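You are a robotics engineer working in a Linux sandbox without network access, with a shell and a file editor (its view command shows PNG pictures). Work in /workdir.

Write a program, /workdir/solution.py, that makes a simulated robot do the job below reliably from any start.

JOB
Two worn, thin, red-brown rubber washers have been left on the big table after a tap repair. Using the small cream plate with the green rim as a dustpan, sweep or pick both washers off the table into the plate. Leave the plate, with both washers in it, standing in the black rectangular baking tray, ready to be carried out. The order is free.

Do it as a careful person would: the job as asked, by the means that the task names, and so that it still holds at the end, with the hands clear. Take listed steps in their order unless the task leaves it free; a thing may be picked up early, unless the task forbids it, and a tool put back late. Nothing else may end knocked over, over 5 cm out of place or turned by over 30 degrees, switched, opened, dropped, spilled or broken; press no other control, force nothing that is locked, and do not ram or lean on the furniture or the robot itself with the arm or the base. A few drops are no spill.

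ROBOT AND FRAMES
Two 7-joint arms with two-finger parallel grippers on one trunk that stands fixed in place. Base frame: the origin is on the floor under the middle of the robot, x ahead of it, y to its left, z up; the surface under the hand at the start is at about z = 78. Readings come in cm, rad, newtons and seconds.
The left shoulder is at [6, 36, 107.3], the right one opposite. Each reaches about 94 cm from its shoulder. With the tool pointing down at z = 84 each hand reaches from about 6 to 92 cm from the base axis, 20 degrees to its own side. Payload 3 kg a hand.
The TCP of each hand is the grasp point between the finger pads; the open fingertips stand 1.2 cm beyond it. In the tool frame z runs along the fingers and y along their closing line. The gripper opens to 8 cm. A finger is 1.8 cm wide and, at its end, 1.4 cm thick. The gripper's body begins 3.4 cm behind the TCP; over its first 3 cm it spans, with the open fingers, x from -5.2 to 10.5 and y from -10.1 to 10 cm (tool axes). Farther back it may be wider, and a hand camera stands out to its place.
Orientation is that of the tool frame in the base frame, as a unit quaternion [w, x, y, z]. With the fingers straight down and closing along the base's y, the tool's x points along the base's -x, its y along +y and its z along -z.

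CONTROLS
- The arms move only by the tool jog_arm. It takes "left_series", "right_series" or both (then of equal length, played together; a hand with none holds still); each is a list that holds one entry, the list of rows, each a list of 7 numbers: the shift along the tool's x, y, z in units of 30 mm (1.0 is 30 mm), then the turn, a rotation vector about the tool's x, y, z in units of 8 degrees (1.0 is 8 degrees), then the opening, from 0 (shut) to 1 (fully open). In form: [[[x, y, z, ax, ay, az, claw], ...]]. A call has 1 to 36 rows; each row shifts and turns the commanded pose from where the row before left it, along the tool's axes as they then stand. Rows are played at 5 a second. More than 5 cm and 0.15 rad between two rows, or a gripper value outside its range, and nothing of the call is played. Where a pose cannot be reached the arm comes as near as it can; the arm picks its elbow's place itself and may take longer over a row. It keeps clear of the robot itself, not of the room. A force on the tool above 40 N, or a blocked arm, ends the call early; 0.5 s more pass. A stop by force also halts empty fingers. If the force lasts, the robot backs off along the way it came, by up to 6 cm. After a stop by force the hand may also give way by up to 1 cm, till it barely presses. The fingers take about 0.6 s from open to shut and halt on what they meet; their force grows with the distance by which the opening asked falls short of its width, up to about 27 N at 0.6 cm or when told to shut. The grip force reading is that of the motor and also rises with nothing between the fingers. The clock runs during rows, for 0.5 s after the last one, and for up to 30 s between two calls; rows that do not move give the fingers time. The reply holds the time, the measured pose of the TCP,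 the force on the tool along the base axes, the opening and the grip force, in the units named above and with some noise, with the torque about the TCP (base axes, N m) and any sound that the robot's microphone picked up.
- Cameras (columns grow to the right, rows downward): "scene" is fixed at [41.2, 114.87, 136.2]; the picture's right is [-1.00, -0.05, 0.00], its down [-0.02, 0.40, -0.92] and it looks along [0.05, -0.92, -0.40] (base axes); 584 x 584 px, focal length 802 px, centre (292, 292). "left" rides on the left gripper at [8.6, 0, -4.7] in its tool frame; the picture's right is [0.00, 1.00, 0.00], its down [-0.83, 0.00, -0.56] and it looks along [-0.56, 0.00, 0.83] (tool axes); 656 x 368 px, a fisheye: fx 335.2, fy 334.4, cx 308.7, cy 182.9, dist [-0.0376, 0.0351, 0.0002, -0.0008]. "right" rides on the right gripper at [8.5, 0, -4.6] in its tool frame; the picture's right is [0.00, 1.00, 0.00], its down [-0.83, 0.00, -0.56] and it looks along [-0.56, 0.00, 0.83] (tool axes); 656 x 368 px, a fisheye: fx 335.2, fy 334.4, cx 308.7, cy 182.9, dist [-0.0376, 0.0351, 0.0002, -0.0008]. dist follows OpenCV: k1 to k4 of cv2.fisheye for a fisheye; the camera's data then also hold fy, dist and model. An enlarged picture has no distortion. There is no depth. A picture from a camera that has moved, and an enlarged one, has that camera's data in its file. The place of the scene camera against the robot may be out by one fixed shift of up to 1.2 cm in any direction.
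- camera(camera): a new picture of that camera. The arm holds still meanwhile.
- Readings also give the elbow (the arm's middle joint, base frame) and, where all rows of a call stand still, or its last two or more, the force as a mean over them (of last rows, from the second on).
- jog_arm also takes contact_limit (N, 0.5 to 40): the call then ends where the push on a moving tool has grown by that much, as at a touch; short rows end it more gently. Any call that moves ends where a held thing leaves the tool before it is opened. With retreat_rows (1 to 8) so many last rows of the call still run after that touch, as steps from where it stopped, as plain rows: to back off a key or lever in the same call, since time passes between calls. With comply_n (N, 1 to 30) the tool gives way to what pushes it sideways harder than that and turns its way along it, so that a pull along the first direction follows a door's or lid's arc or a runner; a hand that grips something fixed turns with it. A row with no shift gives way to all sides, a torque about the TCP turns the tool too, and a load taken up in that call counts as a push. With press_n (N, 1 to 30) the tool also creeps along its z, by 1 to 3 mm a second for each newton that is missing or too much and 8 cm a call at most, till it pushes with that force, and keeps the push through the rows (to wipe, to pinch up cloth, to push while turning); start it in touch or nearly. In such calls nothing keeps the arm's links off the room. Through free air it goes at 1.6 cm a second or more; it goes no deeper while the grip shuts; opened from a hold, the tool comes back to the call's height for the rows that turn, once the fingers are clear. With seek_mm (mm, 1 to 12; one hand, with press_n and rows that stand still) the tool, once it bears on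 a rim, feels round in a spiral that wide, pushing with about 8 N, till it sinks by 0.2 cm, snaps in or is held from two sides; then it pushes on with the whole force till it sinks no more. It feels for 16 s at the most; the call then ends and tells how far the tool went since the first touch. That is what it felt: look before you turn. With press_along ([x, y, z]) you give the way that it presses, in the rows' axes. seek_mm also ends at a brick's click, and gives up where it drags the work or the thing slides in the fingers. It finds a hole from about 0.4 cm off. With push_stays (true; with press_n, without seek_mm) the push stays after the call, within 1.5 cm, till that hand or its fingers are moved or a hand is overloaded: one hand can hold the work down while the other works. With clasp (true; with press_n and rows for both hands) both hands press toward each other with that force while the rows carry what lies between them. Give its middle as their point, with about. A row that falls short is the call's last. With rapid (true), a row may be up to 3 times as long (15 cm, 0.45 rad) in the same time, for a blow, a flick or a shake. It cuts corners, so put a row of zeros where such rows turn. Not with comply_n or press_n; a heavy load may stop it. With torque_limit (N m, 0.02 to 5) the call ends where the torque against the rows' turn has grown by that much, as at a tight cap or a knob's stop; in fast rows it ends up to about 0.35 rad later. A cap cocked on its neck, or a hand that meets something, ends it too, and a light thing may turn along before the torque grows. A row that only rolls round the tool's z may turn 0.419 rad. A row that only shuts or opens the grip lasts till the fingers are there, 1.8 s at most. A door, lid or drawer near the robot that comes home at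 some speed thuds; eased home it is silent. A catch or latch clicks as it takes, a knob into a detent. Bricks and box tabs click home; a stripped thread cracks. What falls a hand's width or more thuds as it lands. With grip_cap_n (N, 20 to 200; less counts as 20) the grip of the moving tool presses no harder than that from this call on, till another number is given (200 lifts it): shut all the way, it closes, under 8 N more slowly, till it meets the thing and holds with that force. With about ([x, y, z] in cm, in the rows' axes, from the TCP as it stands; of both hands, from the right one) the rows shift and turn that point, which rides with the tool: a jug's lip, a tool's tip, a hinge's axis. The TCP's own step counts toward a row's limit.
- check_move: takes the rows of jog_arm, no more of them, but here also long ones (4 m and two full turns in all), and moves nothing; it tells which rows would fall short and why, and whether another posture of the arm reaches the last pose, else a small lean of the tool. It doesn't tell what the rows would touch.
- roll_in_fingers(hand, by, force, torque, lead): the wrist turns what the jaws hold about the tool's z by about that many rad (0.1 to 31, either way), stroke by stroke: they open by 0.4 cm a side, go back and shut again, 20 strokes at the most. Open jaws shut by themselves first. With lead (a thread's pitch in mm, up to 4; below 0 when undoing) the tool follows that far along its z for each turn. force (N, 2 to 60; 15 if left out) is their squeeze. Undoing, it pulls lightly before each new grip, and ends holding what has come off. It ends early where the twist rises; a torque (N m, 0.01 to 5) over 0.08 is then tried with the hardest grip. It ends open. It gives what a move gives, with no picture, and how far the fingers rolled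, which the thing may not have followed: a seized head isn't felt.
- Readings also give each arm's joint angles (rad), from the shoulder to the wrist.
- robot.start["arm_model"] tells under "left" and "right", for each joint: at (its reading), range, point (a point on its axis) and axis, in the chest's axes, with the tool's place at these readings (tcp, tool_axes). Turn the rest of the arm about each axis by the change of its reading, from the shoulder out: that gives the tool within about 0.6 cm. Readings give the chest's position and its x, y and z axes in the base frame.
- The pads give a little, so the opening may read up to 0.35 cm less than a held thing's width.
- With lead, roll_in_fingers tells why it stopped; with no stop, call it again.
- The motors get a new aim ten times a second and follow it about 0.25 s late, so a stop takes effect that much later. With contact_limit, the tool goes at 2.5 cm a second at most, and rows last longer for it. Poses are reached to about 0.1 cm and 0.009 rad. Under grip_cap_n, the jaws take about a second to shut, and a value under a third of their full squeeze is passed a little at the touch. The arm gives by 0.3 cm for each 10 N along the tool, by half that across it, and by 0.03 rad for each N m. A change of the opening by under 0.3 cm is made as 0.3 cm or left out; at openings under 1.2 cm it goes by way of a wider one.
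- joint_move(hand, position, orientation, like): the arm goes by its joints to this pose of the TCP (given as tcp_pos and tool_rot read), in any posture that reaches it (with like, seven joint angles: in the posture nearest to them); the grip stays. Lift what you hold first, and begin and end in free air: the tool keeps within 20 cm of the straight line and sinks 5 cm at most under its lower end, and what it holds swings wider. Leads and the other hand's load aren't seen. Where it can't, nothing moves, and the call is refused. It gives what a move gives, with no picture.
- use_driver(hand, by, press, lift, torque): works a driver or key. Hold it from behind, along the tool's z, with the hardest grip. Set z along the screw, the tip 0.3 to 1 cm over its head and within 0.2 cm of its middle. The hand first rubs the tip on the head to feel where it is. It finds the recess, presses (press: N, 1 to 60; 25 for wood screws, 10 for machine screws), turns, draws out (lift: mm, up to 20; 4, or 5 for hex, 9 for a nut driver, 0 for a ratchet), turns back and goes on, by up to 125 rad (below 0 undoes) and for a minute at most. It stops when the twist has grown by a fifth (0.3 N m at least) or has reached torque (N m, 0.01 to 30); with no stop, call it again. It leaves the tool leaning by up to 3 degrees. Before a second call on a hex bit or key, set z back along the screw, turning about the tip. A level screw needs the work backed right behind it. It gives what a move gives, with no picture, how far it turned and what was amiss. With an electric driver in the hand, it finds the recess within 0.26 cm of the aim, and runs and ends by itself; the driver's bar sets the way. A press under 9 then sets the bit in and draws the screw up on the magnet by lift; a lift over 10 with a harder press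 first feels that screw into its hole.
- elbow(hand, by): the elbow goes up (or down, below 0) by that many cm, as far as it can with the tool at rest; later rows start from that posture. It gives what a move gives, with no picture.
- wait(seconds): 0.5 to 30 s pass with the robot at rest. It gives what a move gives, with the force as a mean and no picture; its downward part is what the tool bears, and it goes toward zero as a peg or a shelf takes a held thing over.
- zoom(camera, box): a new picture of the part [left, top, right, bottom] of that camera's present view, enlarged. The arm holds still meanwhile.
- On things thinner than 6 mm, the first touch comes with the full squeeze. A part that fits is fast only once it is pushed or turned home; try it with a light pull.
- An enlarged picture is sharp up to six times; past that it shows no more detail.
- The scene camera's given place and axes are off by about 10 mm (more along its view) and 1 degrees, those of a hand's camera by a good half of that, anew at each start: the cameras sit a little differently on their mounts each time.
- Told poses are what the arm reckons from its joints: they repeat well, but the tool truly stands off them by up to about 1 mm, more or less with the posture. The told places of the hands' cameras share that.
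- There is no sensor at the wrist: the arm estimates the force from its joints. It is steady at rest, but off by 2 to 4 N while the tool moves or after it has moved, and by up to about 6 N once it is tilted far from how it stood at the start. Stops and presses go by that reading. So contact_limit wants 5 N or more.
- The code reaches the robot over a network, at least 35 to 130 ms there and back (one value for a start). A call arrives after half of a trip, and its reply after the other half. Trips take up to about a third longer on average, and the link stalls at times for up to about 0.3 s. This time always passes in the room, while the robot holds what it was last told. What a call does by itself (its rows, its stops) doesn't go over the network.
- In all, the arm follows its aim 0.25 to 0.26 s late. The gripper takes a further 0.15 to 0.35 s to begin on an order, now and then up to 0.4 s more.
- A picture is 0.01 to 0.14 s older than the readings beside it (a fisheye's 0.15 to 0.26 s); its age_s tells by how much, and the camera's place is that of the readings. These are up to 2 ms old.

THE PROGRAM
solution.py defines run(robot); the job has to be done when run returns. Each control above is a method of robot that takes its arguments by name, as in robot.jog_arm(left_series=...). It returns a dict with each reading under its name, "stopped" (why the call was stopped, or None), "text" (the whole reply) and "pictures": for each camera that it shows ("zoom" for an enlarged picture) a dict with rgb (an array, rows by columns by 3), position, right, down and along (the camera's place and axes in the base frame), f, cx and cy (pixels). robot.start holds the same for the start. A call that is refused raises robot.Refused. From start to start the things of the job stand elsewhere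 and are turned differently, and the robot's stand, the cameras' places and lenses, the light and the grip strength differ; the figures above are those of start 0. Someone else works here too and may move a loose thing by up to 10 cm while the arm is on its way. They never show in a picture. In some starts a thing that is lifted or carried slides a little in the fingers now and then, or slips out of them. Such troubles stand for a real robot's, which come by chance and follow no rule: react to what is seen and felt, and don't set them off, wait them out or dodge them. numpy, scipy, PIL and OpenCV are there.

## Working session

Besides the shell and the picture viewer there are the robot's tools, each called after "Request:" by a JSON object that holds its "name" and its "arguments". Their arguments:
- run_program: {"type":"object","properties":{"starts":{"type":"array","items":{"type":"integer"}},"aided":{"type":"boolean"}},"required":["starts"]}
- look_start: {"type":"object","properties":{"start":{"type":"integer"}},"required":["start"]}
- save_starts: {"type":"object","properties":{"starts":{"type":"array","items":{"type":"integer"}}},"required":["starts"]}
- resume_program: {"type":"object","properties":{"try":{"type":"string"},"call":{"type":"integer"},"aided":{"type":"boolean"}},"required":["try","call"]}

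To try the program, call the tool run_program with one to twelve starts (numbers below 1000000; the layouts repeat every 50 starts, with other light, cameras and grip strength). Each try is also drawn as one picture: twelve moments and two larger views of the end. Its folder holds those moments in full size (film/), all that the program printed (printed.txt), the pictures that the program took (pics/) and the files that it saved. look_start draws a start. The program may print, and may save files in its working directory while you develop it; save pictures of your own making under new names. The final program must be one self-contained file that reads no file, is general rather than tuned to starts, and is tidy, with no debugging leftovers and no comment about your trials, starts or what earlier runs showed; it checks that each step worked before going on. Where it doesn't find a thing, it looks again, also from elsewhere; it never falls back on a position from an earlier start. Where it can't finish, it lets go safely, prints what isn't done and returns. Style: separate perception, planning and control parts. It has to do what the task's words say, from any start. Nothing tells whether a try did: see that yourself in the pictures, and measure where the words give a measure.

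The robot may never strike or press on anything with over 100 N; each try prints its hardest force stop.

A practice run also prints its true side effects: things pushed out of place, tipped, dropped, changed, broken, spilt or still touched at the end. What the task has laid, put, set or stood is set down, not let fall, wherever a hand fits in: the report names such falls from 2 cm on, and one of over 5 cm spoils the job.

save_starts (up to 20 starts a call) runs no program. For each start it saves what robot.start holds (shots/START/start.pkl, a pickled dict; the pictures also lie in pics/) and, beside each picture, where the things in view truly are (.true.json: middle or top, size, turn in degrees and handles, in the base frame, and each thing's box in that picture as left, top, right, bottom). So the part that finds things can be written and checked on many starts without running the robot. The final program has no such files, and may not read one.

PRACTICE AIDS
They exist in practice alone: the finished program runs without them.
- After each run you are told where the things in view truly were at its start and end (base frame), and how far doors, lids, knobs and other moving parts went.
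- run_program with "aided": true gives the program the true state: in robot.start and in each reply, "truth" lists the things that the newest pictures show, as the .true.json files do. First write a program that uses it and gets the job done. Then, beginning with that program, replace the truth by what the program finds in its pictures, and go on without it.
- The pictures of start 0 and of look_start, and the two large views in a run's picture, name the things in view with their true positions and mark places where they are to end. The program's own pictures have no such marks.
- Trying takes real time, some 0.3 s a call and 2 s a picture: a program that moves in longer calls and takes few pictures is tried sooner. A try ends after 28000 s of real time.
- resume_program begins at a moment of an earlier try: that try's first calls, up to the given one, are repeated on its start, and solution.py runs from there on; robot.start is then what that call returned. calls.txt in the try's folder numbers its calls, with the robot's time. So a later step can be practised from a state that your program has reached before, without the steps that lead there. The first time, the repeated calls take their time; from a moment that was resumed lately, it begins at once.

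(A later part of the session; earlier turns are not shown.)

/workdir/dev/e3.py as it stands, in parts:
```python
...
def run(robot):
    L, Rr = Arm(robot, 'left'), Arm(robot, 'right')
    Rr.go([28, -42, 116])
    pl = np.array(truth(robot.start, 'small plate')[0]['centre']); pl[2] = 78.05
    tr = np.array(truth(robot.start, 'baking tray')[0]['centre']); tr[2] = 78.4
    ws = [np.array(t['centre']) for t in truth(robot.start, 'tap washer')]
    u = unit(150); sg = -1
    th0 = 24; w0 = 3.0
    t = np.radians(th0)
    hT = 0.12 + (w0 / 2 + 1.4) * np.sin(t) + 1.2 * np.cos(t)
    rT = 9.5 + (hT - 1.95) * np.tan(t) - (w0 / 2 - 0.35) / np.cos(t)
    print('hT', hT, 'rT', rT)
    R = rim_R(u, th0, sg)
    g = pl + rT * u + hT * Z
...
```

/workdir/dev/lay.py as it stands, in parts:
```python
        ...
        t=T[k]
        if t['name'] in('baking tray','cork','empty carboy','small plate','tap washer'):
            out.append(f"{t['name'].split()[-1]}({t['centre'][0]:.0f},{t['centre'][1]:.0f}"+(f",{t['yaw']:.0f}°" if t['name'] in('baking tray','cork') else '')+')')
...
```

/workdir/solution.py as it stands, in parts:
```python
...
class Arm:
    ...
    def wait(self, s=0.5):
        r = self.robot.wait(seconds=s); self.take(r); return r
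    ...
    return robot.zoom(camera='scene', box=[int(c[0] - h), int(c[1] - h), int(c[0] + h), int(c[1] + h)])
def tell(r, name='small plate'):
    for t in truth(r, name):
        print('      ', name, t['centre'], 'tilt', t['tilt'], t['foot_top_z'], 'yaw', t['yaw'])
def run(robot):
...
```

```bash
mkdir -p /workdir/src && cd /workdir/src && cat > a_head.py <<'E'
"""Stand the small plate in the baking tray and lay both tap washers in it.

The left hand does the work and looks with its own camera. The hand is too wide to
pinch the plate level, so the plate travels empty: it is pinched by its lip, rolled up
on its foot, carried low and rolled down in the tray. The washers follow one by one.

Lengths are in cm and angles in degrees, in the base frame.
"""
from dataclasses import dataclass, replace

import cv2
import numpy as np
from scipy.optimize import least_squares
from scipy.spatial.transform import Rotation

# The things.
TABLE_Z = 78.0
PLATE_RADIUS, PLATE_HEIGHT = 9.5, 2.4
PLATE_FOOT_RADIUS, PLATE_FLOOR, PLATE_EDGE_HEIGHT = 5.2, 0.5, 2.0
TRAY_HALF = np.array([17.0, 13.0])
TRAY_HEIGHT, TRAY_FLOOR, TRAY_WALL = 2.5, 0.4, 0.5
WASHER_RADIUS, WASHER_HEIGHT, WASHER_COUNT = 1.2, 0.3, 2

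# The robot.
SHOULDER = np.array([6.0, 36.0])
FINGERTIP, FINGER_THICKNESS, FULL_OPENING = 1.2, 1.4, 8.0
TOOL_DOWN = np.diag([-1.0, 1.0, -1.0])
UP = np.array([0.0, 0.0, 1.0])


class Setback(Exception):
    """A step did not work out; the hand is empty and the job may be taken up again."""


# --------------------------------------------------------------------------- geometry

def sin(angle):
    return np.sin(np.radians(angle))


def cos(angle):
    return np.cos(np.radians(angle))


def wrap(angle):
    return (angle + 180.0) % 360.0 - 180.0


def heading(angle):
    """Level unit vector(s) at this angle from the base's x."""
    return np.stack([cos(angle), sin(angle)], axis=-1)


def bearing(xy):
    """The direction in which the left shoulder sees this point."""
    dx, dy = np.asarray(xy)[:2] - SHOULDER
    return float(np.degrees(np.arctan2(dy, dx)))


def at_height(xy, z):
    xy = np.asarray(xy, float)
    return np.concatenate([xy, np.broadcast_to(np.asarray(z, float)[..., None], xy.shape[:-1] + (1,))], axis=-1)


def distance(a, b):
    return float(np.linalg.norm(np.asarray(a)[:2] - np.asarray(b)[:2]))


@dataclass(frozen=True)
class Pose:
    """A pose of the TCP. With all angles zero the fingers point down and the camera faces ahead."""
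    pos: np.ndarray
    yaw: float = 0.0    # where the camera faces; never wrapped, so it keeps track of the wrist's wind-up
    tilt: float = 0.0   # the fingers swing to the camera's left
    lean: float = 0.0   # the fingers swing the way the camera faces

    @property
    def axes(self):
        return Rotation.from_euler("ZXY", [self.yaw, self.tilt, -self.lean], degrees=True).as_matrix() @ TOOL_DOWN

    @staticmethod
    def from_reading(pos, quaternion, near_yaw):
        axes = Rotation.from_quat(np.roll(quaternion, -1)).as_matrix()
        yaw, tilt, pitch = Rotation.from_matrix(axes @ TOOL_DOWN).as_euler("ZXY", degrees=True)
        return Pose(np.array(pos, float), near_yaw + wrap(yaw - near_yaw), tilt, -pitch)

    def shifted(self, by):
        return replace(self, pos=self.pos + by)

    def with_z(self, z):
        return replace(self, pos=at_height(self.pos[:2], z))

    def blend(self, other, share):
        return Pose(*(a + share * (b - a) for a, b in zip(vars(self).values(), vars(other).values())))

    def span(self, other):
        """Shift and turn on the way to the other pose."""
        turn = np.linalg.norm([other.yaw - self.yaw, other.tilt - self.tilt, other.lean - self.lean])
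        return float(np.linalg.norm(other.pos - self.pos)), float(turn)


@dataclass(frozen=True)
class Plate:
    xy: np.ndarray
    base: float     # height of what it stands on


@dataclass(frozen=True)
class Washer:
    xy: np.ndarray
    base: float


@dataclass(frozen=True)
class Tray:
    xy: np.ndarray
    yaw: float      # of the long side
    base: float

    @property
    def axes(self):
        return np.array([heading(self.yaw), heading(self.yaw + 90.0)])

    def room_around(self, xy):
        """Distance from points to the nearest wall's inner face; negative outside."""
        local = (np.asarray(xy) - self.xy) @ self.axes.T
        return np.min(TRAY_HALF - TRAY_WALL - np.abs(local), axis=-1)

    def outline(self, spacing=0.5, spare_corner=0.0):
        """Points along the outer walls and their outward normals."""
        points, normals = [], []
        for axis in (0, 1):
            half = TRAY_HALF[1 - axis] - spare_corner
            run = np.linspace(-half, half, int(2 * half / spacing) + 1)[:, None] * self.axes[1 - axis]
            for normal in (self.axes[axis], -self.axes[axis]):
                points.append(self.xy + TRAY_HALF[axis] * normal + run)
                normals.append(np.broadcast_to(normal, run.shape))
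        return np.vstack(points), np.vstack(normals)


E
cat > d_control.py <<'E'
# ---------------------------------------------------------------------------- control

class Hand:
    """Moves one hand through poses by jog rows and keeps its latest readings."""

    MAX_ROWS, ROW_CM, ROW_DEGREES = 36, 3.0, 8.0
    FREE, CAREFUL, SLOW, FEELING = (3.5, 7.0), (1.6, 3.5), (0.4, 1.5), (0.1, 1.0)   # cm and degrees a row
    TOUCH_N = 6.0

    def __init__(self, robot, side):
        self.robot, self.side = robot, side
        self.aim = Pose(np.zeros(3))
        self._read(robot.start)
        self.aim = self.pose
        self.claw = min(self.opening / FULL_OPENING, 1.0)

    def _read(self, reply):
        self.pose = Pose.from_reading(reply[f"{self.side}_tcp_pos"], reply[f"{self.side}_tool_rot"], self.aim.yaw)
        self.opening = reply[f"{self.side}_opening"]
        self.reply = reply

    def _steps(self, path, pace, ease):
        """Cuts the path into poses, each with its claw value, that lie one row apart."""
        poses = [self.aim] + list(path)
        rows = [max(shift / pace[0], turn / pace[1], 1e-6) for shift, turn in map(Pose.span, poses, poses[1:])]
        marks = np.concatenate([[0.0], np.cumsum(rows)])
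        share = np.linspace(0.0, 1.0, int(np.ceil(marks[-1] * (1.5 if ease else 1.0))) + 1)[1:]
        if ease:
            share = share * share * (3.0 - 2.0 * share)
        places = np.interp(share * marks[-1], marks, np.arange(len(poses)))
        legs = np.minimum(places.astype(int), len(rows) - 1)
        return [poses[leg].blend(poses[leg + 1], place - leg) for leg, place in zip(legs, places)]

    def _series(self, steps):
        rows = []
        for a, b in zip([self.aim] + steps, steps):
            shift = a.axes.T @ (b.pos - a.pos) / self.ROW_CM
            turn = Rotation.from_matrix(a.axes.T @ b.axes).as_rotvec(degrees=True) / self.ROW_DEGREES
            rows.append([*map(float, shift), *map(float, turn), self.claw])
        return {f"{self.side}_series": [rows]}

    def _play(self, steps, **options):
        """Returns whether all steps were reached."""
        for part in np.array_split(np.arange(len(steps)), -(-len(steps) // self.MAX_ROWS)):
            chunk = [steps[i] for i in part]
            reply = self.robot.jog_arm(**self._series(chunk), **options)
            self.aim = chunk[-1]
            self._read(reply)
            if reply["stopped"] or "out of reach" in reply["text"]:
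                short = self.pose.span(self.aim)
                self.aim = self.pose
                if reply["stopped"] or short[0] > 0.5 or short[1] > 3.0:
                    return False
        return True

    def can_follow(self, path):
        for pace in (8.0, 14.0, 25.0, 50.0):
            steps = [a.blend(b, (i + 1) / count) for a, b in zip([self.aim] + path, path)
                     for count in [int(max(a.span(b)[0] / pace, a.span(b)[1] / (2 * pace))) + 1] for i in range(count)]
            if len(steps) <= self.MAX_ROWS:
                break
        return "fall short" not in self.robot.check_move(**self._series(steps))["text"]

    def move(self, *path, pace=FREE, guarded=False):
        """Follows the path; guarded, it stops at a light touch. Returns whether it arrived."""
        options = {"contact_limit": self.TOUCH_N} if guarded else {}
        return self._play(self._steps(path, pace, ease=not guarded), **options)

    def settle(self):
        self._read(self.robot.wait(seconds=0.5))

    def set_opening(self, opening, pose=None):
        self.claw = opening / FULL_OPENING
        self._play([pose or self.aim])
        self.settle()

    def feel_down(self, lowest):
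        """Sinks until it touches; returns the TCP's height there, or None without a touch."""
        self.settle()
        if self.move(self.aim.with_z(lowest), pace=self.FEELING, guarded=True):
            return None
        return self.pose.pos[2]

    def picture(self):
        self.settle()
        reply = self.robot.camera(camera=self.side)
        self._read(reply)
        return reply["pictures"][self.side]


E
cat > c_plan.py <<'E'
# --------------------------------------------------------------------------- planning

PINCH_TILT, PINCH_OPENING = 24.0, 3.0     # the hand as it straddles the plate's lip
CARRY_TILT, CARRY_ROLL = 47.0, 28.0       # the hand and the plate once lip and pads lie flush
CARRY_LIFT = 3.8
RELEASE_OPENING = 2.6
WASHER_OPENING = 3.8
# The plate's roll about its far foot edge, with the hand's tilt at that roll.
ROLL_UP = ((6.0, 30.0), (15.0, 40.0), (25.0, CARRY_TILT), (CARRY_ROLL, CARRY_TILT))
ROLL_DOWN = ((21.0, 44.0), (15.0, 38.0), (10.0, 32.0), (5.0, 26.0), (0.0, 19.0))


def hand_gap(pose, opening, points):
    """Least distance from the points to the hand, taken as a few boxes in the tool frame."""
    if len(points) == 0:
        return np.inf
    half = opening / 2
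    boxes = np.array([[[-0.9, half, -0.8], [0.9, half + FINGER_THICKNESS, FINGERTIP]],
                      [[-1.0, half, -1.6], [1.0, half + 2.0, -0.8]],
                      [[-1.1, half, -3.4], [1.1, half + 2.7, -1.6]],
                      [[-5.2, 0.0, -10.0], [3.2, 10.2, -3.4]],
                      [[0.0, 0.0, -10.0], [10.5, 2.2, -3.4]],
                      [[-9.0, 0.0, -28.0], [9.0, 9.0, -10.0]]])
    local = (points - pose.pos) @ pose.axes
    local[:, 1] = np.abs(local[:, 1])
    outside = np.maximum(np.maximum(boxes[:, None, 0] - local, local - boxes[:, None, 1]), 0.0)
    return float(np.linalg.norm(outside, axis=-1).min())


def circle(xy, radius, z, spacing=0.5):
    angles = np.linspace(0.0, 360.0, int(2 * np.pi * radius / spacing) + 1, endpoint=False)
    return at_height(xy + radius * heading(angles), z)


def surface_points(*things):
    """Points on the parts of these things that a hand could run into."""
    points = [np.empty((0, 3))]
    for thing in things:
        if isinstance(thing, Tray):
            edge, normal = thing.outline()
            points += [at_height(edge - inset * normal, thing.base + z)
                       for inset in (0.0, TRAY_WALL) for z in (TRAY_HEIGHT / 2, TRAY_HEIGHT)]
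        elif isinstance(thing, Plate):
            points += [circle(thing.xy, radius, thing.base + z)
                       for radius, z in ((PLATE_RADIUS, PLATE_HEIGHT), (8.0, 2.0), (6.5, 1.6))]
        elif isinstance(thing, Washer):
            points.append(circle(thing.xy, WASHER_RADIUS, thing.base + WASHER_HEIGHT))
        elif thing is not None:
            points.append(thing)
    return np.vstack(points)


def near(points, xy, radius):
    return points[np.linalg.norm(points[:, :2] - xy, axis=1) < radius]


def crowding(gap, enough):
    """Cost of a clearance: nothing from `enough` on, steep towards a touch."""
    return 400.0 * max(0.0, 1.0 - gap / enough) ** 2


def wrist_strain(pose):
    """Cost of the wrist's turn away from the middle of its range."""
    return ((pose.yaw - bearing(pose.pos) + 35.0) / 30.0) ** 2


def view_pose(xy, height, turn=0.0):
    """A pose, fingers down, whose camera has this point of the table in the middle of its picture."""
    yaw = bearing(xy) + turn
    behind = 0.55 * (height + 4.7) - 8.6
    return Pose(at_height(xy - behind * heading(yaw), TABLE_Z + height), yaw)


@dataclass(frozen=True)
class RimHold:
    """A way for the hand to hold a plate by the lip, and the poses that go with it."""
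    plate: Plate
    yaw: float
    side: int       # +1: the hand is on the camera's right of the plate

    @property
    def outward(self):
        return heading(self.yaw - 90.0 * self.side)

    def _pose(self, radius, height, tilt):
        return Pose(at_height(self.plate.xy + radius * self.outward, self.plate.base + height), self.yaw, self.side * tilt)

    def straddle(self):
        """The open fingers round the lip, the lower one just off the table and off the edge."""
        height = 0.12 + (PINCH_OPENING / 2 + FINGER_THICKNESS) * sin(PINCH_TILT) + FINGERTIP * cos(PINCH_TILT)
        radius = PLATE_RADIUS + ((height - PLATE_EDGE_HEIGHT) * sin(PINCH_TILT) - PINCH_OPENING / 2 + 0.35) / cos(PINCH_TILT)
        return self._pose(radius, height, PINCH_TILT)

    def rolled(self, roll, tilt, opening):
        """The plate's edge lies on the lower pad while the plate stands on its far foot edge."""
        arm = PLATE_RADIUS + PLATE_FOOT_RADIUS
        radius = arm * cos(roll) - PLATE_EDGE_HEIGHT * sin(roll) - PLATE_FOOT_RADIUS
        height = arm * sin(roll) + PLATE_EDGE_HEIGHT * cos(roll)
        return self._pose(radius - opening / 2 * cos(tilt), height + opening / 2 * sin(tilt), tilt)

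    def roll_up(self):
        return [self.rolled(roll, tilt, np.interp(roll, (0.0, 25.0), (1.9, 0.45))) for roll, tilt in ROLL_UP]

    def aloft(self):
        return self.rolled(CARRY_ROLL, CARRY_TILT, 0.45).shifted(CARRY_LIFT * UP)

    def touch_down(self):
        return [self.rolled(CARRY_ROLL, CARRY_TILT, 0.45), self.rolled(*ROLL_DOWN[0], 0.6)]

    def roll_down(self):
        return [self.rolled(roll, tilt, RELEASE_OPENING) for roll, tilt in ROLL_DOWN]

    def strain(self):
        """Cost of a cramped or a stretched arm."""
        wrists = [pose.pos - 21.0 * pose.axes[:, 2] for pose in (self.straddle(), self.aloft())]
        reaches = [distance(wrist, SHOULDER) for wrist in wrists]
        cramped, stretched = max(0.0, 46.0 - min(reaches)), max(0.0, max(reaches) - 62.0)
        return wrist_strain(self.aloft()) + (cramped / 3.0) ** 2 + (stretched / 3.0) ** 2


def backed_off(pose, by):
    return pose.shifted(-by * pose.axes[:, 2])


def rim_holds(plate, sides=(1, -1)):
    return [RimHold(plate, bearing(plate.xy) + turn, side) for side in sides for turn in range(-170, 91, 10)]


def plan_pickups(plate, obstacles):
    """Holds to take the plate by, with their cost, best first."""
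    points = near(obstacles, plate.xy, 45.0)

    def cost(hold):
        poses = [hold.straddle(), backed_off(hold.straddle(), 4.0)] + hold.roll_up()
        return hold.strain() + crowding(min(hand_gap(pose, PINCH_OPENING, points) for pose in poses), 2.5)
    return sorted(((cost(hold), hold) for hold in rim_holds(plate)), key=lambda pair: pair[0])


def landing_spot(tray):
    """The tray's middle, or as far towards the shoulder as the hand needs to reach into the plate."""
    toward = -heading(bearing(tray.xy)) @ tray.axes.T
    free = TRAY_HALF - TRAY_WALL - PLATE_RADIUS - (2.5, 2.3)
    for pull in np.arange(0.0, 12.0, 0.5):
        xy = tray.xy + np.clip(pull * toward, -free, free) @ tray.axes
        if distance(xy, SHOULDER) < 77.0:
            break
    return xy


def plan_landings(tray, side, obstacles):
    """Holds to set the plate down by, with their cost, best first."""
    plate = Plate(landing_spot(tray), tray.base + TRAY_FLOOR)
    points = near(surface_points(tray, obstacles), plate.xy, 45.0)

    def cost(hold):
        gap = min(hand_gap(pose, RELEASE_OPENING + 0.8, points) for pose in hold.roll_down())
        far_edge = plate.xy - (PLATE_RADIUS + 0.6) * hold.outward
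        return hold.strain() + crowding(gap, 1.0) + crowding(tray.room_around(far_edge), 3.5)
    return sorted(((cost(hold), hold) for hold in rim_holds(plate, [side])), key=lambda pair: pair[0])


def plan_washer_grasps(washer, obstacles):
    """Poses with the fingertips on the ground on both sides of the washer, best first."""
    points = near(obstacles, washer.xy, 25.0)
    pos = at_height(washer.xy, washer.base + FINGERTIP)
    poses = [Pose(pos, bearing(washer.xy) + turn) for turn in range(-130, 71, 10)]
    return sorted(poses, key=lambda pose: wrist_strain(pose) + crowding(hand_gap(pose, WASHER_OPENING, points), 1.5))


def plan_washer_drops(plate, obstacles):
    """Poses that lay a held washer on a free part of the plate's floor, best first."""
    points = near(surface_points(obstacles), plate.xy, 25.0)
    ahead = bearing(plate.xy)
    spots = [plate.xy + radius * heading(ahead + angle) for radius in (1.8, 2.8) for angle in range(0, 360, 30)]
    poses = [Pose(at_height(xy, plate.base + PLATE_FLOOR + FINGERTIP), ahead + turn)
             for xy in spots for turn in (-90, -60, -30, 0, 30)]

    def cost(pose):
        held = circle(pose.pos[:2], WASHER_RADIUS, pose.pos[2] - FINGERTIP)
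        gap = min(hand_gap(pose, 3.2, points), np.linalg.norm(held[:, None] - points, axis=-1).min(initial=np.inf))
        stretched = max(0.0, distance(pose.pos, SHOULDER) - 76.0)
        return wrist_strain(pose) + crowding(gap, 0.9) + 3.0 * distance(pose.pos, plate.xy) + 3.0 * stretched ** 2
    return sorted(poses, key=cost)


E
cat > ../dev/aided_job.py <<'E'
import pickle, time
LOG = []
def T(hand, name):
    return [t for t in hand.reply.get('truth', []) if t['name'] == name]
class World:
    def __init__(self): self.t = {}
    def take(self, reply):
        seen = {}
        for t in reply.get('truth', []):
            if 'size' in t: seen.setdefault(t['name'], []).append(t)
        for k, v in seen.items():
            if k == 'tap washer' and len(v) < 2 and k in self.t and len(self.t[k]) == 2:
                old = self.t[k]; i = int(np.argmin([distance(o['centre'], v[0]['centre']) for o in old])); old[i] = v[0]
            else: self.t[k] = v
    def plate(self): t = self.t['small plate'][0]; return Plate(np.array(t['centre'][:2]), t['centre'][2] - 1.2)
    def tray(self): t = self.t['baking tray'][0]; return Tray(np.array(t['centre'][:2]), t['yaw'], 78.0)
    def washers(self): return [Washer(np.array(t['centre'][:2]), t['foot_top_z'][0]) for t in self.t['tap washer']]
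    def clutter(self):
        c = np.array(self.t['cork'][0]['centre'][:2]); b = np.array(self.t['empty carboy'][0]['centre'][:2])
        return np.vstack([circle(c, r, z) for r in (1, 2.2) for z in (79, 80.5)] + [circle(b, 14, z, 2) for z in range(80, 125, 4)])
    def line(self):
        return ' '.join(f"{k.split()[-1]}{t['centre']}/{t['tilt']}" for k in ('small plate', 'baking tray', 'tap washer', 'cork') for t in self.t.get(k, []))

def run(robot):
    W = World(); W.take(robot.start)
    hand, other = Hand(robot, 'left'), Hand(robot, 'right')
    def say(tag):
        W.take(hand.reply)
        print(f"{tag:10s} t={hand.reply['time']:.0f} err={np.round(hand.pose.pos - hand.aim.pos, 2)} w={hand.opening} g={hand.reply['left_grip_force']} q={np.round(hand.reply['left_joint angles'], 1)} {(hand.reply['stopped'] or '')[:60]}\n      {W.line()}")
    def shot(tag):
        pic = hand.picture(); say(tag)
        LOG.append(dict(tag=tag, pic={k: v for k, v in pic.items()}, truth=pickle.loads(pickle.dumps(W.t)), pose=(hand.pose.pos, hand.pose.yaw, hand.pose.tilt, hand.pose.lean), opening=hand.opening))
    def go(*p, **k):
        if not hand.move(*p, **k): print('!! move failed', [l for l in hand.reply['text'].split('\n') if 'reach' in l or 'stopped' in l])
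    try:
        other.move(other.aim.shifted([-8, 0, 3]), Pose(np.array([28.0, -42.0, 116.0])))
        go(Pose(np.array([50.0, 8.0, 120.0]), 0, 0, -20)); shot('survey0')
        go(Pose(np.array([42.0, 40.0, 120.0]), 0, 0, -20)); shot('survey1')
        go(view_pose(W.tray().xy, 36.0)); shot('tray')
        for turn, h in ((40, 24), (-20, 21), (-80, 20)):
            go(view_pose(W.plate().xy, h, turn)); shot('plate')
        t0 = time.process_time()
        obstacles = surface_points(W.tray(), W.clutter(), *W.washers())
        picks = plan_pickups(W.plate(), obstacles)
        lands = {s: plan_landings(W.tray(), s, W.clutter()) for s in (1, -1)}
        pairs = sorted(((a + b + abs(p.yaw - l.yaw) / 30, p, l) for a, p in picks[:12] for b, l in lands[p.side][:6]), key=lambda x: x[0])
        print('plan time', time.process_time() - t0)
        for n, (c, p, l) in enumerate(pairs):
            pre = backed_off(p.straddle(), 4.0)
            path = [pre.shifted(8 * UP), pre, p.straddle()] + p.roll_up() + [p.aloft(), l.aloft()] + l.touch_down() + l.roll_down()
            if hand.can_follow(path): break
        print('pair', n, round(c, 1), 'side', p.side, 'turns', round(p.yaw - bearing(p.plate.xy)), round(l.yaw - bearing(l.plate.xy)), 'land', l.plate.xy)
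        hand.set_opening(PINCH_OPENING)
        go(pre.shifted(8 * UP), pre); shot('pre')
        if distance(W.plate().xy, p.plate.xy) > 0.5:
            print('!! plate moved'); p = replace(p, plate=W.plate()); pre = backed_off(p.straddle(), 4.0); go(pre); shot('pre')
        go(p.straddle(), pace=hand.SLOW, guarded=True); say('straddle')
        hand.set_opening(0); say('shut')
        go(*p.roll_up(), pace=hand.SLOW); say('rolled')
        go(p.aloft(), pace=hand.CAREFUL); shot('aloft')
        go(p.aloft().blend(l.aloft(), 0.5), pace=hand.CAREFUL); shot('midway')
        go(l.aloft(), pace=hand.CAREFUL); shot('over')
        if distance(landing_spot(W.tray()), l.plate.xy) > 0.5:
            print('!! tray moved'); l = plan_landings(W.tray(), p.side, W.clutter())[0][1]; go(l.aloft(), pace=hand.CAREFUL); shot('over')
        go(*l.touch_down(), pace=hand.SLOW); say('down')
        rd = l.roll_down()
        hand.set_opening(RELEASE_OPENING, rd[0]); say('loose')
        for q in rd[1:]:
            go(q, pace=hand.SLOW); print('   ', [(t['centre'], t['tilt']) for t in T(hand, 'small plate')])
        hand.set_opening(RELEASE_OPENING + 0.8); say('free')
        go(backed_off(hand.aim, 4.0), pace=hand.CAREFUL)
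        go(hand.aim.shifted(6 * UP), view_pose(l.plate.xy, 30.0)); shot('placed')
        for i in range(2):
            w = max(W.washers(), key=lambda w: distance(w.xy, W.plate().xy))
            for attempt in range(3):
                rest = [x for x in W.washers() if distance(x.xy, w.xy) > 0.5]
                g = plan_washer_grasps(w, surface_points(W.tray(), W.plate(), W.clutter(), *rest))[0]
                hand.set_opening(WASHER_OPENING)
                go(g.shifted(12 * UP)); shot('washer_hi')
                go(g.shifted(3.2 * UP)); shot('washer_lo')
                w2 = max(W.washers(), key=lambda w: distance(w.xy, W.plate().xy))
                if min(distance(x.xy, w.xy) for x in W.washers()) < 0.3: break
                print('!! washer moved'); w = w2
            go(g.shifted(0.8 * UP), pace=hand.SLOW, guarded=True)
            print('touch', hand.feel_down(g.pos[2] - 0.6))
            hand.set_opening(0); say('pinch')
            go(g.shifted(3.6 * UP), pace=hand.CAREFUL); shot('held')
            rest = [x for x in W.washers() if distance(x.xy, w.xy) > 1.5]
            d = plan_washer_drops(W.plate(), surface_points(W.tray(), W.plate(), W.clutter(), *rest))[0]
            top = d.with_z(hand.aim.pos[2])
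            go(top.shifted(at_height(-8 * heading(top.yaw), 0)), pace=hand.CAREFUL); shot('before')
            go(top, pace=hand.CAREFUL); shot('above')
            go(d.shifted(0.8 * UP), pace=hand.SLOW, guarded=True)
            print('touch', hand.feel_down(d.pos[2] - 0.6))
            hand.set_opening(3.2); go(top, pace=hand.CAREFUL)
            go(top.shifted(8 * UP), view_pose(W.plate().xy, 24.0)); shot('laid')
    finally:
        for e in LOG: e['pic']['rgb'] = cv2.imencode('.png', e['pic']['rgb'])[1]
        pickle.dump(LOG, open('log.pkl', 'wb'))
E
cd /workdir; cat src/a_head.py src/c_plan.py src/d_control.py dev/aided_job.py > solution.py; python3 -c "import solution"
```

```text
(no output)
```

Request:
{"name": "run_program", "arguments": {"starts": [5,24], "aided": true}}

```text
start 5: the program crashed; ended at 8 s after 4 calls; force stops 0; side effects: none; picture: runs/007_start5/film.png
truly, at the start (base frame, cm): tap washer middle [60.5, 2.7, 78.1], turned -141.0 degrees; small plate middle [39.9, -14.9, 79.2], turned 172.0 degrees; tap washer middle [45.7, 2.0, 78.1], turned 126.0 degrees; baking tray middle [84.1, 9.2, 79.2], turned -139.0 degrees; empty carboy middle [72.4, -40.0, 103.0], turned 103.0 degrees; cork middle [65.7, -9.1, 79.2], turned 45.0 degrees; glass stopper middle [86.0, -32.5, 84.7], turned 45.0 degrees
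truly, at the end (base frame, cm): tap washer middle [60.5, 2.7, 78.1], turned -141.0 degrees; small plate middle [39.9, -14.9, 79.2], turned 172.0 degrees; tap washer middle [45.7, 2.0, 78.1], turned 126.0 degrees; baking tray middle [84.1, 9.2, 79.2], turned -139.0 degrees
Traceback (most recent call last):
  File "solution.py", line 452, in run
    go(Pose(np.array([50.0, 8.0, 120.0]), 0, 0, -20)); shot('survey0')
                                                       ~~~~^^^^^^^^^^^
  File "solution.py", line 446, in shot
    pic = hand.picture(); say(tag)
  File "solution.py", line 412, in picture
    self._read(reply)
    ~~~~~~~~~~^^^^^^^
  File "solution.py", line 343, in _read
    self.pose = Pose.from_reading(reply[f"{self.side}_tcp_pos"], reply[f"{self.side}_tool_rot"], self.aim.yaw)
                                  ~~~~~^^^^^^^^^^^^^^^^^^^^^^^^
KeyError: 'left_tcp_pos'

start 24: the program crashed; ended at 11 s after 4 calls; force stops 0; side effects: none; picture: runs/007_start24/film.png
truly, at the start (base frame, cm): tap washer middle [36.9, 42.4, 78.1], turned 2.0 degrees; small plate middle [32.8, 20.9, 79.2], turned 113.0 degrees; tap washer middle [47.0, 33.5, 78.1], turned -175.0 degrees; baking tray middle [53.5, 62.1, 79.2], turned -91.0 degrees; cork middle [52.9, 35.0, 79.2], turned 90.0 degrees; wrapped sweet middle [75.6, 64.0, 80.8], turned -52.0 degrees; wrapped sweet middle [74.3, 67.7, 79.2], turned -77.0 degrees; wrapped sweet middle [73.9, 71.5, 80.8], turned -102.0 degrees; wrapped sweet middle [77.4, 68.1, 82.4], turned -98.0 degrees; disc player plug middle [30.5, 85.0, 81.2], turned 90.0 degrees; wrapped sweet middle [78.8, 62.0, 79.2], turned -28.0 degrees; wrapped sweet middle [77.5, 68.8, 80.8], turned -80.0 degrees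; empty carboy middle [79.5, 18.0, 103.0], turned 148.0 degrees; wrapped sweet middle [77.4, 69.5, 79.2], turned -89.0 degrees; wrapped sweet middle [82.5, 60.7, 80.8], turned 2.0 degrees; wrapped sweet middle [75.9, 74.8, 79.2], turned -127.0 degrees
truly, at the end (base frame, cm): tap washer middle [36.9, 42.4, 78.1], turned 2.0 degrees; small plate middle [32.8, 20.9, 79.2], turned 113.0 degrees; tap washer middle [47.0, 33.5, 78.1], turned -175.0 degrees; baking tray middle [53.5, 62.1, 79.2], turned -91.0 degrees; carboy cap middle [81.0, 17.0, 127.0], turned 90.0 degrees; empty carboy middle [79.5, 18.0, 103.0], turned 148.0 degrees
Traceback (most recent call last):
  File "solution.py", line 452, in run
    go(Pose(np.array([50.0, 8.0, 120.0]), 0, 0, -20)); shot('survey0')
                                                       ~~~~^^^^^^^^^^^
  File "solution.py", line 446, in shot
    pic = hand.picture(); say(tag)
  File "solution.py", line 412, in picture
    self._read(reply)
    ~~~~~~~~~~^^^^^^^
  File "solution.py", line 343, in _read
    self.pose = Pose.from_reading(reply[f"{self.side}_tcp_pos"], reply[f"{self.side}_tool_rot"], self.aim.yaw)
                                  ~~~~~^^^^^^^^^^^^^^^^^^^^^^^^
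KeyError: 'left_tcp_pos'
```

```bash
cd /workdir; python3 - <<'E'
p='src/d_control.py'; s=open(p).read()
s=s.replace('''        reply = self.robot.camera(camera=self.side)
        self._read(reply)
        return reply["pictures"][self.side]''','''        return self.robot.camera(camera=self.side)["pictures"][self.side]''')
open(p,'w').write(s)
p='dev/aided_job.py'; s=open(p).read()
s=s.replace("pic = hand.picture(); say(tag)","hand.settle(); r = robot.camera(camera='left'); pic = r['pictures']['left']; hand.reply['truth'] = r['truth']; say(tag)")
open(p,'w').write(s)
E
cat src/a_head.py src/c_plan.py src/d_control.py dev/aided_job.py > solution.py
```

```text
(no output)
```

Request:
{"name": "run_program", "arguments": {"starts": [5,24], "aided": true}}

```text
start 5: the program ran to its end; ended at 191 s after 116 calls; force stops 0; side effects: none; picture: runs/008_start5/film.png
truly, at the start (base frame, cm): tap washer middle [60.5, 2.7, 78.1], turned -141.0 degrees; small plate middle [39.9, -14.9, 79.2], turned 172.0 degrees; tap washer middle [45.7, 2.0, 78.1], turned 126.0 degrees; baking tray middle [84.1, 9.2, 79.2], turned -139.0 degrees; empty carboy middle [72.4, -40.0, 103.0], turned 103.0 degrees; cork middle [65.7, -9.1, 79.2], turned 45.0 degrees; glass stopper middle [86.0, -32.5, 84.7], turned 45.0 degrees
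truly, at the end (base frame, cm): tap washer middle [79.9, 4.0, 79.0], turned -120.0 degrees; small plate middle [81.2, 6.6, 79.6], turned 165.0 degrees; tap washer middle [78.8, 7.4, 79.0], turned 155.0 degrees; baking tray middle [84.1, 9.2, 79.2], turned -139.0 degrees; cork middle [65.7, -9.1, 79.2], turned 45.0 degrees; wrapped sweet middle [102.3, -4.7, 80.8], turned -97.0 degrees; wrapped sweet middle [103.9, -1.2, 79.2], turned -122.0 degrees; wrapped sweet middle [106.3, 1.8, 80.8], turned -147.0 degrees; wrapped sweet middle [103.1, -8.5, 79.2], turned -73.0 degrees; wrapped sweet middle [106.4, -3.1, 82.4], turned -143.0 degrees; wrapped sweet middle [107.0, -2.7, 80.8], turned -125.0 degrees; wrapped sweet middle [107.4, -2.1, 79.2], turned -134.0 degrees; wrapped sweet middle [104.8, -11.9, 80.8], turned -43.0 degrees; wrapped sweet middle [110.1, 2.7, 79.2], turned -172.0 degrees; wrapped sweet middle [108.0, -9.7, 80.8], turned -36.0 degrees; wrapped sweet middle [108.4, -10.3, 82.4], turned -51.0 degrees
9 -0.4] 
      plate[81.2, 6.5, 79.6]/0 tray[84.1, 9.2, 79.2]/0 washer[60.5, 2.7, 78.1]/0 washer[73.7, 13.5, 81.7]/1 cork[65.7, -9.1, 79.2]/90
above      t=130 err=[ 0.04 -0.15 -0.1 ] w=2.24 g=21.7 q=[ 0.2  1.1  0.3  1.  -0.3  1.1 -0.4] 
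      plate[81.2, 6.5, 79.6]/0 tray[84.1, 9.2, 79.2]/0 washer[60.5, 2.7, 78.1]/0 washer[78.7, 7.3, 81.7]/1 cork[65.7, -9.1, 79.2]/90
touch 80.15
laid       t=143 err=[-0.08  0.01 -0.04] w=3.25 g=0.1 q=[ 0.2  0.7  0.3  1.2 -0.2  1.2  0.1] 
      plate[81.3, 6.6, 79.6]/0 tray[84.1, 9.2, 79.2]/0 washer[60.5, 2.7, 78.1]/0 washer[78.8, 7.4, 79.0]/0 cork[65.7, -9.1, 79.2]/90
washer_hi  t=151 err=[-0.1   0.04 -0.01] w=3.84 g=0.1 q=[ 0.1  0.5  0.5  1.9 -0.3  0.8 -1. ] 
      plate[81.3, 6.6, 79.6]/0 tray[84.1, 9.2, 79.2]/0 washer[60.5, 2.7, 78.1]/0 washer[78.8, 7.4, 79.0]/0 cork[65.7, -9.1, 79.2]/90
washer_lo  t=154 err=[-0.07  0.01  0.  ] w=3.84 g=0.1 q=[ 0.1  0.7  0.4  1.9 -0.4  0.7 -1. ] 
      plate[81.3, 6.6, 79.6]/0 tray[84.1, 9.2, 79.2]/0 washer[60.5, 2.7, 78.1]/0 washer[78.8, 7.4, 79.0]/0 cork[65.7, -9.1, 79.2]/90
touch 79.26
pinch      t=162 err=[0. 0. 0.] w=2.26 g=22.2 q=[ 0.2  0.7  0.4  1.8 -0.5  0.7 -0.9] 
      plate[81.3, 6.6, 79.6]/0 tray[84.1, 9.2, 79.2]/0 washer[60.5, 2.7, 78.2]/0 washer[78.8, 7.4, 79.0]/0 cork[65.7, -9.1, 79.2]/90
held       t=165 err=[-0.04  0.01  0.02] w=2.26 g=22.0 q=[ 0.1  0.7  0.4  1.9 -0.4  0.7 -1. ] 
      plate[81.3, 6.6, 79.6]/0 tray[84.1, 9.2, 79.2]/0 washer[60.5, 2.6, 81.8]/0 washer[78.8, 7.4, 79.0]/0 cork[65.7, -9.1, 79.2]/90
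before     t=171 err=[-0.03 -0.   -0.02] w=2.26 g=22.0 q=[ 0.1  1.   0.3  1.1 -0.3  1.  -1. ] 
      plate[81.3, 6.6, 79.6]/0 tray[84.1, 9.2, 79.2]/0 washer[79.1, 11.8, 81.7]/0 washer[78.8, 7.4, 79.0]/0 cork[65.7, -9.1, 79.2]/90
above      t=175 err=[-0.19  0.11 -0.06] w=2.26 g=21.8 q=[ 0.4  1.4  0.   0.4 -0.   1.3 -1. ] 
      plate[81.3, 6.6, 79.6]/0 tray[84.1, 9.2, 79.2]/0 washer[80.1, 4.0, 81.7]/0 washer[78.8, 7.4, 79.0]/0 cork[65.7, -9.1, 79.2]/90
!! move failed ['left hand out of reach, approached as far as the arm can: row 1 (row 1: the arm is stretched; short by 0.4 cm and 0.0 rad)']
touch 80.16
!! move failed ['left hand out of reach, approached as far as the arm can: row 1 (row 1: the arm is stretched; short by 0.4 cm and 0.0 rad)']
laid       t=191 err=[0.01 0.   0.01] w=3.27 g=0.0 q=[ 0.4  1.4 -0.   0.5  0.   1.3 -1. ] 
      plate[81.2, 6.6, 79.6]/0 tray[84.1, 9.2, 79.2]/0 washer[79.9, 4.0, 79.0]/0 washer[78.8, 7.4, 79.0]/0 cork[65.7, -9.1, 79.2]/90

start 24: the program ran to its end; ended at 177 s after 113 calls; force stops 0; side effects: none; picture: runs/008_start24/film.png
truly, at the start (base frame, cm): tap washer middle [36.9, 42.4, 78.1], turned 2.0 degrees; small plate middle [32.8, 20.9, 79.2], turned 113.0 degrees; tap washer middle [47.0, 33.5, 78.1], turned -175.0 degrees; baking tray middle [53.5, 62.1, 79.2], turned -91.0 degrees; cork middle [52.9, 35.0, 79.2], turned 90.0 degrees; wrapped sweet middle [75.6, 64.0, 80.8], turned -52.0 degrees; wrapped sweet middle [74.3, 67.7, 79.2], turned -77.0 degrees; wrapped sweet middle [73.9, 71.5, 80.8], turned -102.0 degrees; wrapped sweet middle [77.4, 68.1, 82.4], turned -98.0 degrees; disc player plug middle [30.5, 85.0, 81.2], turned 90.0 degrees; wrapped sweet middle [78.8, 62.0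, 79.2], turned -28.0 degrees; wrapped sweet middle [77.5, 68.8, 80.8], turned -80.0 degrees; empty carboy middle [79.5, 18.0, 103.0], turned 148.0 degrees; wrapped sweet middle [77.4, 69.5, 79.2], turned -89.0 degrees; wrapped sweet middle [82.5, 60.7, 80.8], turned 2.0 degrees; wrapped sweet middle [75.9, 74.8, 79.2], turned -127.0 degrees
truly, at the end (base frame, cm): tap washer middle [54.3, 61.6, 79.0], turned -21.0 degrees; small plate middle [53.5, 63.1, 79.6], turned 111.0 degrees; tap washer middle [52.6, 64.6, 79.0], turned -154.0 degrees; baking tray middle [53.5, 62.1, 79.2], turned -91.0 degrees; cork middle [52.9, 35.0, 79.2], turned 90.0 degrees; wrapped sweet middle [75.6, 64.0, 80.8], turned -52.0 degrees; wrapped sweet middle [73.9, 71.5, 80.8], turned -102.0 degrees; wrapped sweet middle [74.3, 67.7, 79.2], turned -77.0 degrees; disc player plug middle [30.5, 85.0, 81.2], turned 90.0 degrees; wrapped sweet middle [77.4, 68.1, 82.4], turned -98.0 degrees; wrapped sweet middle [77.5, 68.8, 80.8], turned -80.0 degrees; wrapped sweet middle [78.8, 62.0, 79.2], turned -28.0 degrees; wrapped sweet middle [77.4, 69.5, 79.2], turned -89.0 degrees; wrapped sweet middle [75.9, 74.8, 79.2], turned -127.0 degrees; wrapped sweet middle [82.5, 60.7, 80.8], turned 2.0 degrees; wrapped sweet middle [82.5, 69.5, 82.4], turned -84.0 degrees
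  2.6 -0.7  0.4  0.2] 
      plate[53.5, 63.2, 79.6]/0 tray[53.5, 62.1, 79.2]/0 washer[36.9, 42.4, 78.1]/0 washer[47.0, 33.5, 81.7]/0 cork[52.9, 35.0, 79.2]/90
before     t=118 err=[-0.05 -0.07  0.  ] w=2.24 g=28.0 q=[-1.5  0.4  0.8  2.4 -0.6  0.5 -0.2] 
      plate[53.5, 63.2, 79.6]/0 tray[53.5, 62.1, 79.2]/0 washer[36.9, 42.4, 78.1]/0 washer[44.7, 64.7, 81.5]/0 cork[52.9, 35.0, 79.2]/90
above      t=122 err=[-0.05 -0.07  0.07] w=2.24 g=28.1 q=[-1.3  0.6  0.7  2.2 -0.6  0.6 -0.1] 
      plate[53.5, 63.2, 79.6]/0 tray[53.5, 62.1, 79.2]/0 washer[36.9, 42.4, 78.1]/0 washer[52.6, 64.7, 81.6]/0 cork[52.9, 35.0, 79.2]/90
touch 80.31
laid       t=134 err=[0.07 0.   0.03] w=3.24 g=0.0 q=[-1.5 -0.3  1.   2.4  0.3  0.9 -0.2] 
      plate[53.5, 63.2, 79.6]/0 tray[53.5, 62.1, 79.2]/0 washer[36.9, 42.4, 78.1]/0 washer[52.7, 64.7, 79.0]/0 cork[52.9, 35.0, 79.2]/90
washer_hi  t=140 err=[0.09 0.   0.02] w=3.84 g=0.0 q=[-0.9 -0.6  0.9  2.9  0.7  0.7 -0.8] 
      plate[53.5, 63.2, 79.6]/0 tray[53.5, 62.1, 79.2]/0 washer[36.9, 42.4, 78.1]/0 washer[52.7, 64.7, 79.0]/0 cork[52.9, 35.0, 79.2]/90
washer_lo  t=142 err=[ 0.11 -0.03  0.02] w=3.84 g=0.2 q=[-1.3 -0.1  1.2  3.   0.3  0.2 -0.6] 
      plate[53.5, 63.2, 79.6]/0 tray[53.5, 62.1, 79.2]/0 washer[36.9, 42.4, 78.1]/0 washer[52.7, 64.7, 79.0]/0 cork[52.9, 35.0, 79.2]/90
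touch 79.24
pinch      t=150 err=[ 0.01  0.01 -0.01] w=2.24 g=28.7 q=[-1.1  0.2  0.7  2.9 -0.8  0.2  0.3] 
      plate[53.5, 63.2, 79.6]/0 tray[53.5, 62.1, 79.2]/0 washer[36.9, 42.4, 78.2]/2 washer[52.7, 64.7, 79.0]/0 cork[52.9, 35.0, 79.2]/90
held       t=153 err=[-0.05  0.   -0.01] w=2.24 g=27.7 q=[-1.  -0.1  0.8  3.   0.3  0.2 -0.5] 
      plate[53.5, 63.2, 79.6]/0 tray[53.5, 62.1, 79.2]/0 washer[36.8, 42.4, 81.7]/2 washer[52.7, 64.7, 79.0]/0 cork[52.9, 35.0, 79.2]/90
before     t=160 err=[ 0.05 -0.01  0.02] w=2.24 g=28.2 q=[-1.2  0.4  0.5  2.3 -0.4  0.5 -0.9] 
      plate[53.5, 63.2, 79.6]/0 tray[53.5, 62.1, 79.2]/0 washer[47.4, 65.7, 81.8]/2 washer[52.7, 64.7, 79.0]/0 cork[52.9, 35.0, 79.2]/90
above      t=163 err=[-0.  0.  0.] w=2.24 g=28.2 q=[-1.   0.5  0.5  2.2 -0.4  0.5 -0.7] 
      plate[53.5, 63.2, 79.6]/0 tray[53.5, 62.1, 79.2]/0 washer[54.3, 61.7, 81.8]/2 washer[52.7, 64.7, 79.0]/0 cork[52.9, 35.0, 79.2]/90
touch 80.15
laid       t=176 err=[ 0.13 -0.07  0.  ] w=3.24 g=0.1 q=[-1.1 -0.2  0.6  2.4  0.1  0.9 -0.1] 
      plate[53.5, 63.1, 79.6]/0 tray[53.5, 62.1, 79.2]/0 washer[54.3, 61.6, 79.0]/0 washer[52.6, 64.6, 79.0]/0 cork[52.9, 35.0, 79.2]/90
```

```bash
cd /workdir; for s in 5 24; do echo == $s; sed -n '/plan time/,/^washer_hi/p' runs/008_start$s/printed.txt | sed 's/ tray.*//' | cut -c1-150; done; ls runs/008_start5
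```

```text
== 5
plan time 0.15457052999999993
pair 0 28.7 side 1 turns -40 -80 land [80.24456557  6.77603108]
pre        t=42 err=[-0.07  0.02  0.05] w=3.06 g=0.1 q=[ 0.9  0.4  0.2  2.3 -1.   0.5  0.4] 
      plate[41.3, -20.3, 79.2]/0
!! plate moved
pre        t=44 err=[-0.11  0.04  0.  ] w=3.06 g=0.0 q=[ 0.9  0.5  0.2  2.1 -1.   0.6  0.3] 
      plate[41.3, -20.3, 79.2]/0
straddle   t=47 err=[-0.05  0.03  0.07] w=3.06 g=0.1 q=[ 1.   0.6  0.2  2.  -1.   0.5  0.3] 
      plate[41.3, -20.3, 79.2]/0
shut       t=49 err=[-0.05  0.04  0.15] w=1.99 g=22.5 q=[ 1.   0.6  0.2  2.  -1.   0.5  0.3] 
      plate[41.4, -20.4, 79.2]/0
rolled     t=55 err=[-0.01  0.03 -0.01] w=0.44 g=22.2 q=[ 1.2  0.5  0.1  2.  -1.4  0.7  0.7] 
      plate[42.5, -20.5, 81.6]/27
aloft      t=58 err=[0.01 0.06 0.03] w=0.44 g=21.9 q=[ 1.1  0.4  0.1  2.1 -1.3  0.8  0.6] 
      plate[42.5, -20.5, 85.3]/28
midway     t=64 err=[-0.06  0.06  0.04] w=0.44 g=22.1 q=[ 0.8  0.4 -0.1  2.1 -1.7  0.4  0.6] 
      plate[61.9, -6.9, 85.5]/28
over       t=72 err=[-0.04  0.02  0.05] w=0.44 g=22.1 q=[ 0.5  0.7 -0.3  1.7 -1.8 -0.1  0.4] 
      plate[81.4, 6.5, 85.7]/28
down       t=77 err=[ 0.12 -0.07  0.34] w=0.53 g=22.1 q=[ 0.5  0.8 -0.3  1.6 -1.9 -0.1  0.6] 
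      plate[81.1, 6.5, 81.5]/22
loose      t=80 err=[-0.08  0.05 -0.02] w=2.64 g=0.0 q=[ 0.6  0.8 -0.4  1.6 -1.8 -0.1  0.5] 
      plate[81.3, 6.5, 81.3]/20
    [([81.2, 6.5, 80.7], 12)]
    [([81.1, 6.5, 80.1], 6)]
    [([81.2, 6.5, 79.6], 0)]
    [([81.2, 6.5, 79.6], 0)]
free       t=90 err=[-0.03  0.05  0.01] w=3.38 g=0.1 q=[ 0.   0.8  0.4  1.7 -0.8  0.4 -0.8] 
      plate[81.2, 6.5, 79.6]/0
placed     t=98 err=[ 0.04  0.06 -0.04] w=3.38 g=0.0 q=[ 0.1  0.5  0.4  1.4 -0.2  1.3  0.1] 
      plate[81.2, 6.5, 79.6]/0
washer_hi  t=105 err=[0.03 0.09 0.01] w=3.78 g=0.0 q=[ 0.1  0.2  0.6  2.3 -0.2  0.7 -0.6] 
== 24
plan time 0.151089368
pair 0 16.1 side 1 turns 30 -30 land [53.5 62.1]
pre        t=43 err=[-0.09 -0.01  0.  ] w=3.04 g=0.0 q=[-0.9 -0.5  1.8  2.6  0.4  0.8  0.6] 
      plate[32.8, 20.9, 79.2]/0
straddle   t=46 err=[ 0.    0.06 -0.03] w=3.04 g=0.0 q=[-1.  -0.6  2.   2.6  0.5  0.7  0.6] 
      plate[32.8, 20.9, 79.2]/0
shut       t=48 err=[-0.02 -0.03  0.06] w=2.04 g=28.2 q=[-1.  -0.6  2.   2.6  0.5  0.7  0.6] 
      plate[32.8, 21.0, 79.2]/0
rolled     t=54 err=[ 0.01 -0.   -0.05] w=0.44 g=28.3 q=[-0.9 -0.7  1.8  2.5  0.2  1.1  0.7] 
      plate[32.8, 22.0, 81.7]/27
aloft      t=56 err=[ 0.03 -0.02  0.01] w=0.44 g=28.2 q=[-0.8 -0.7  1.7  2.5  0.1  1.2  0.7] 
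      plate[32.8, 22.0, 85.5]/27
midway     t=62 err=[-0.04 -0.    0.02] w=0.44 g=27.6 q=[-1.1 -0.7  1.6  2.7 -0.1  0.8  0.4] 
      plate[43.1, 42.8, 85.5]/28
over       t=68 err=[-0.05 -0.03  0.03] w=0.44 g=28.3 q=[-2.  -0.7  1.8  2.5 -0.3  0.4  0.1] 
      plate[53.5, 63.3, 85.7]/28
down       t=73 err=[-0.04 -0.03  0.11] w=0.52 g=27.8 q=[-2.1 -0.8  2.   2.5 -0.2  0.3  0.2] 
      plate[53.5, 63.0, 81.4]/21
loose      t=76 err=[-0.07 -0.03 -0.05] w=2.64 g=0.4 q=[-2.1 -0.8  1.9  2.5 -0.2  0.3  0.2] 
      plate[53.5, 63.2, 81.3]/20
    [([53.5, 63.2, 80.7], 13)]
    [([53.5, 63.2, 79.6], 0)]
    [([53.5, 63.2, 79.6], 0)]
    [([53.5, 63.2, 79.6], 0)]
free       t=86 err=[-0.02  0.07  0.2 ] w=3.44 g=0.0 q=[-2.6 -0.5  2.4  2.4  0.   0.3 -0.2] 
      plate[53.5, 63.2, 79.6]/0
placed     t=91 err=[-0.07  0.01 -0.05] w=3.44 g=0.0 q=[-2.5  0.7  2.2  2.4 -0.6  1.2  0.5] 
      plate[53.5, 63.2, 79.6]/0
washer_hi  t=98 err=[-0.01  0.03 -0.01] w=3.84 g=0.0 q=[-1.8  0.4  1.8  2.7 -0.6  0.7  0.1] 
calls.txt
film
film.png
log.pkl
pics
printed.txt
solution.py
```

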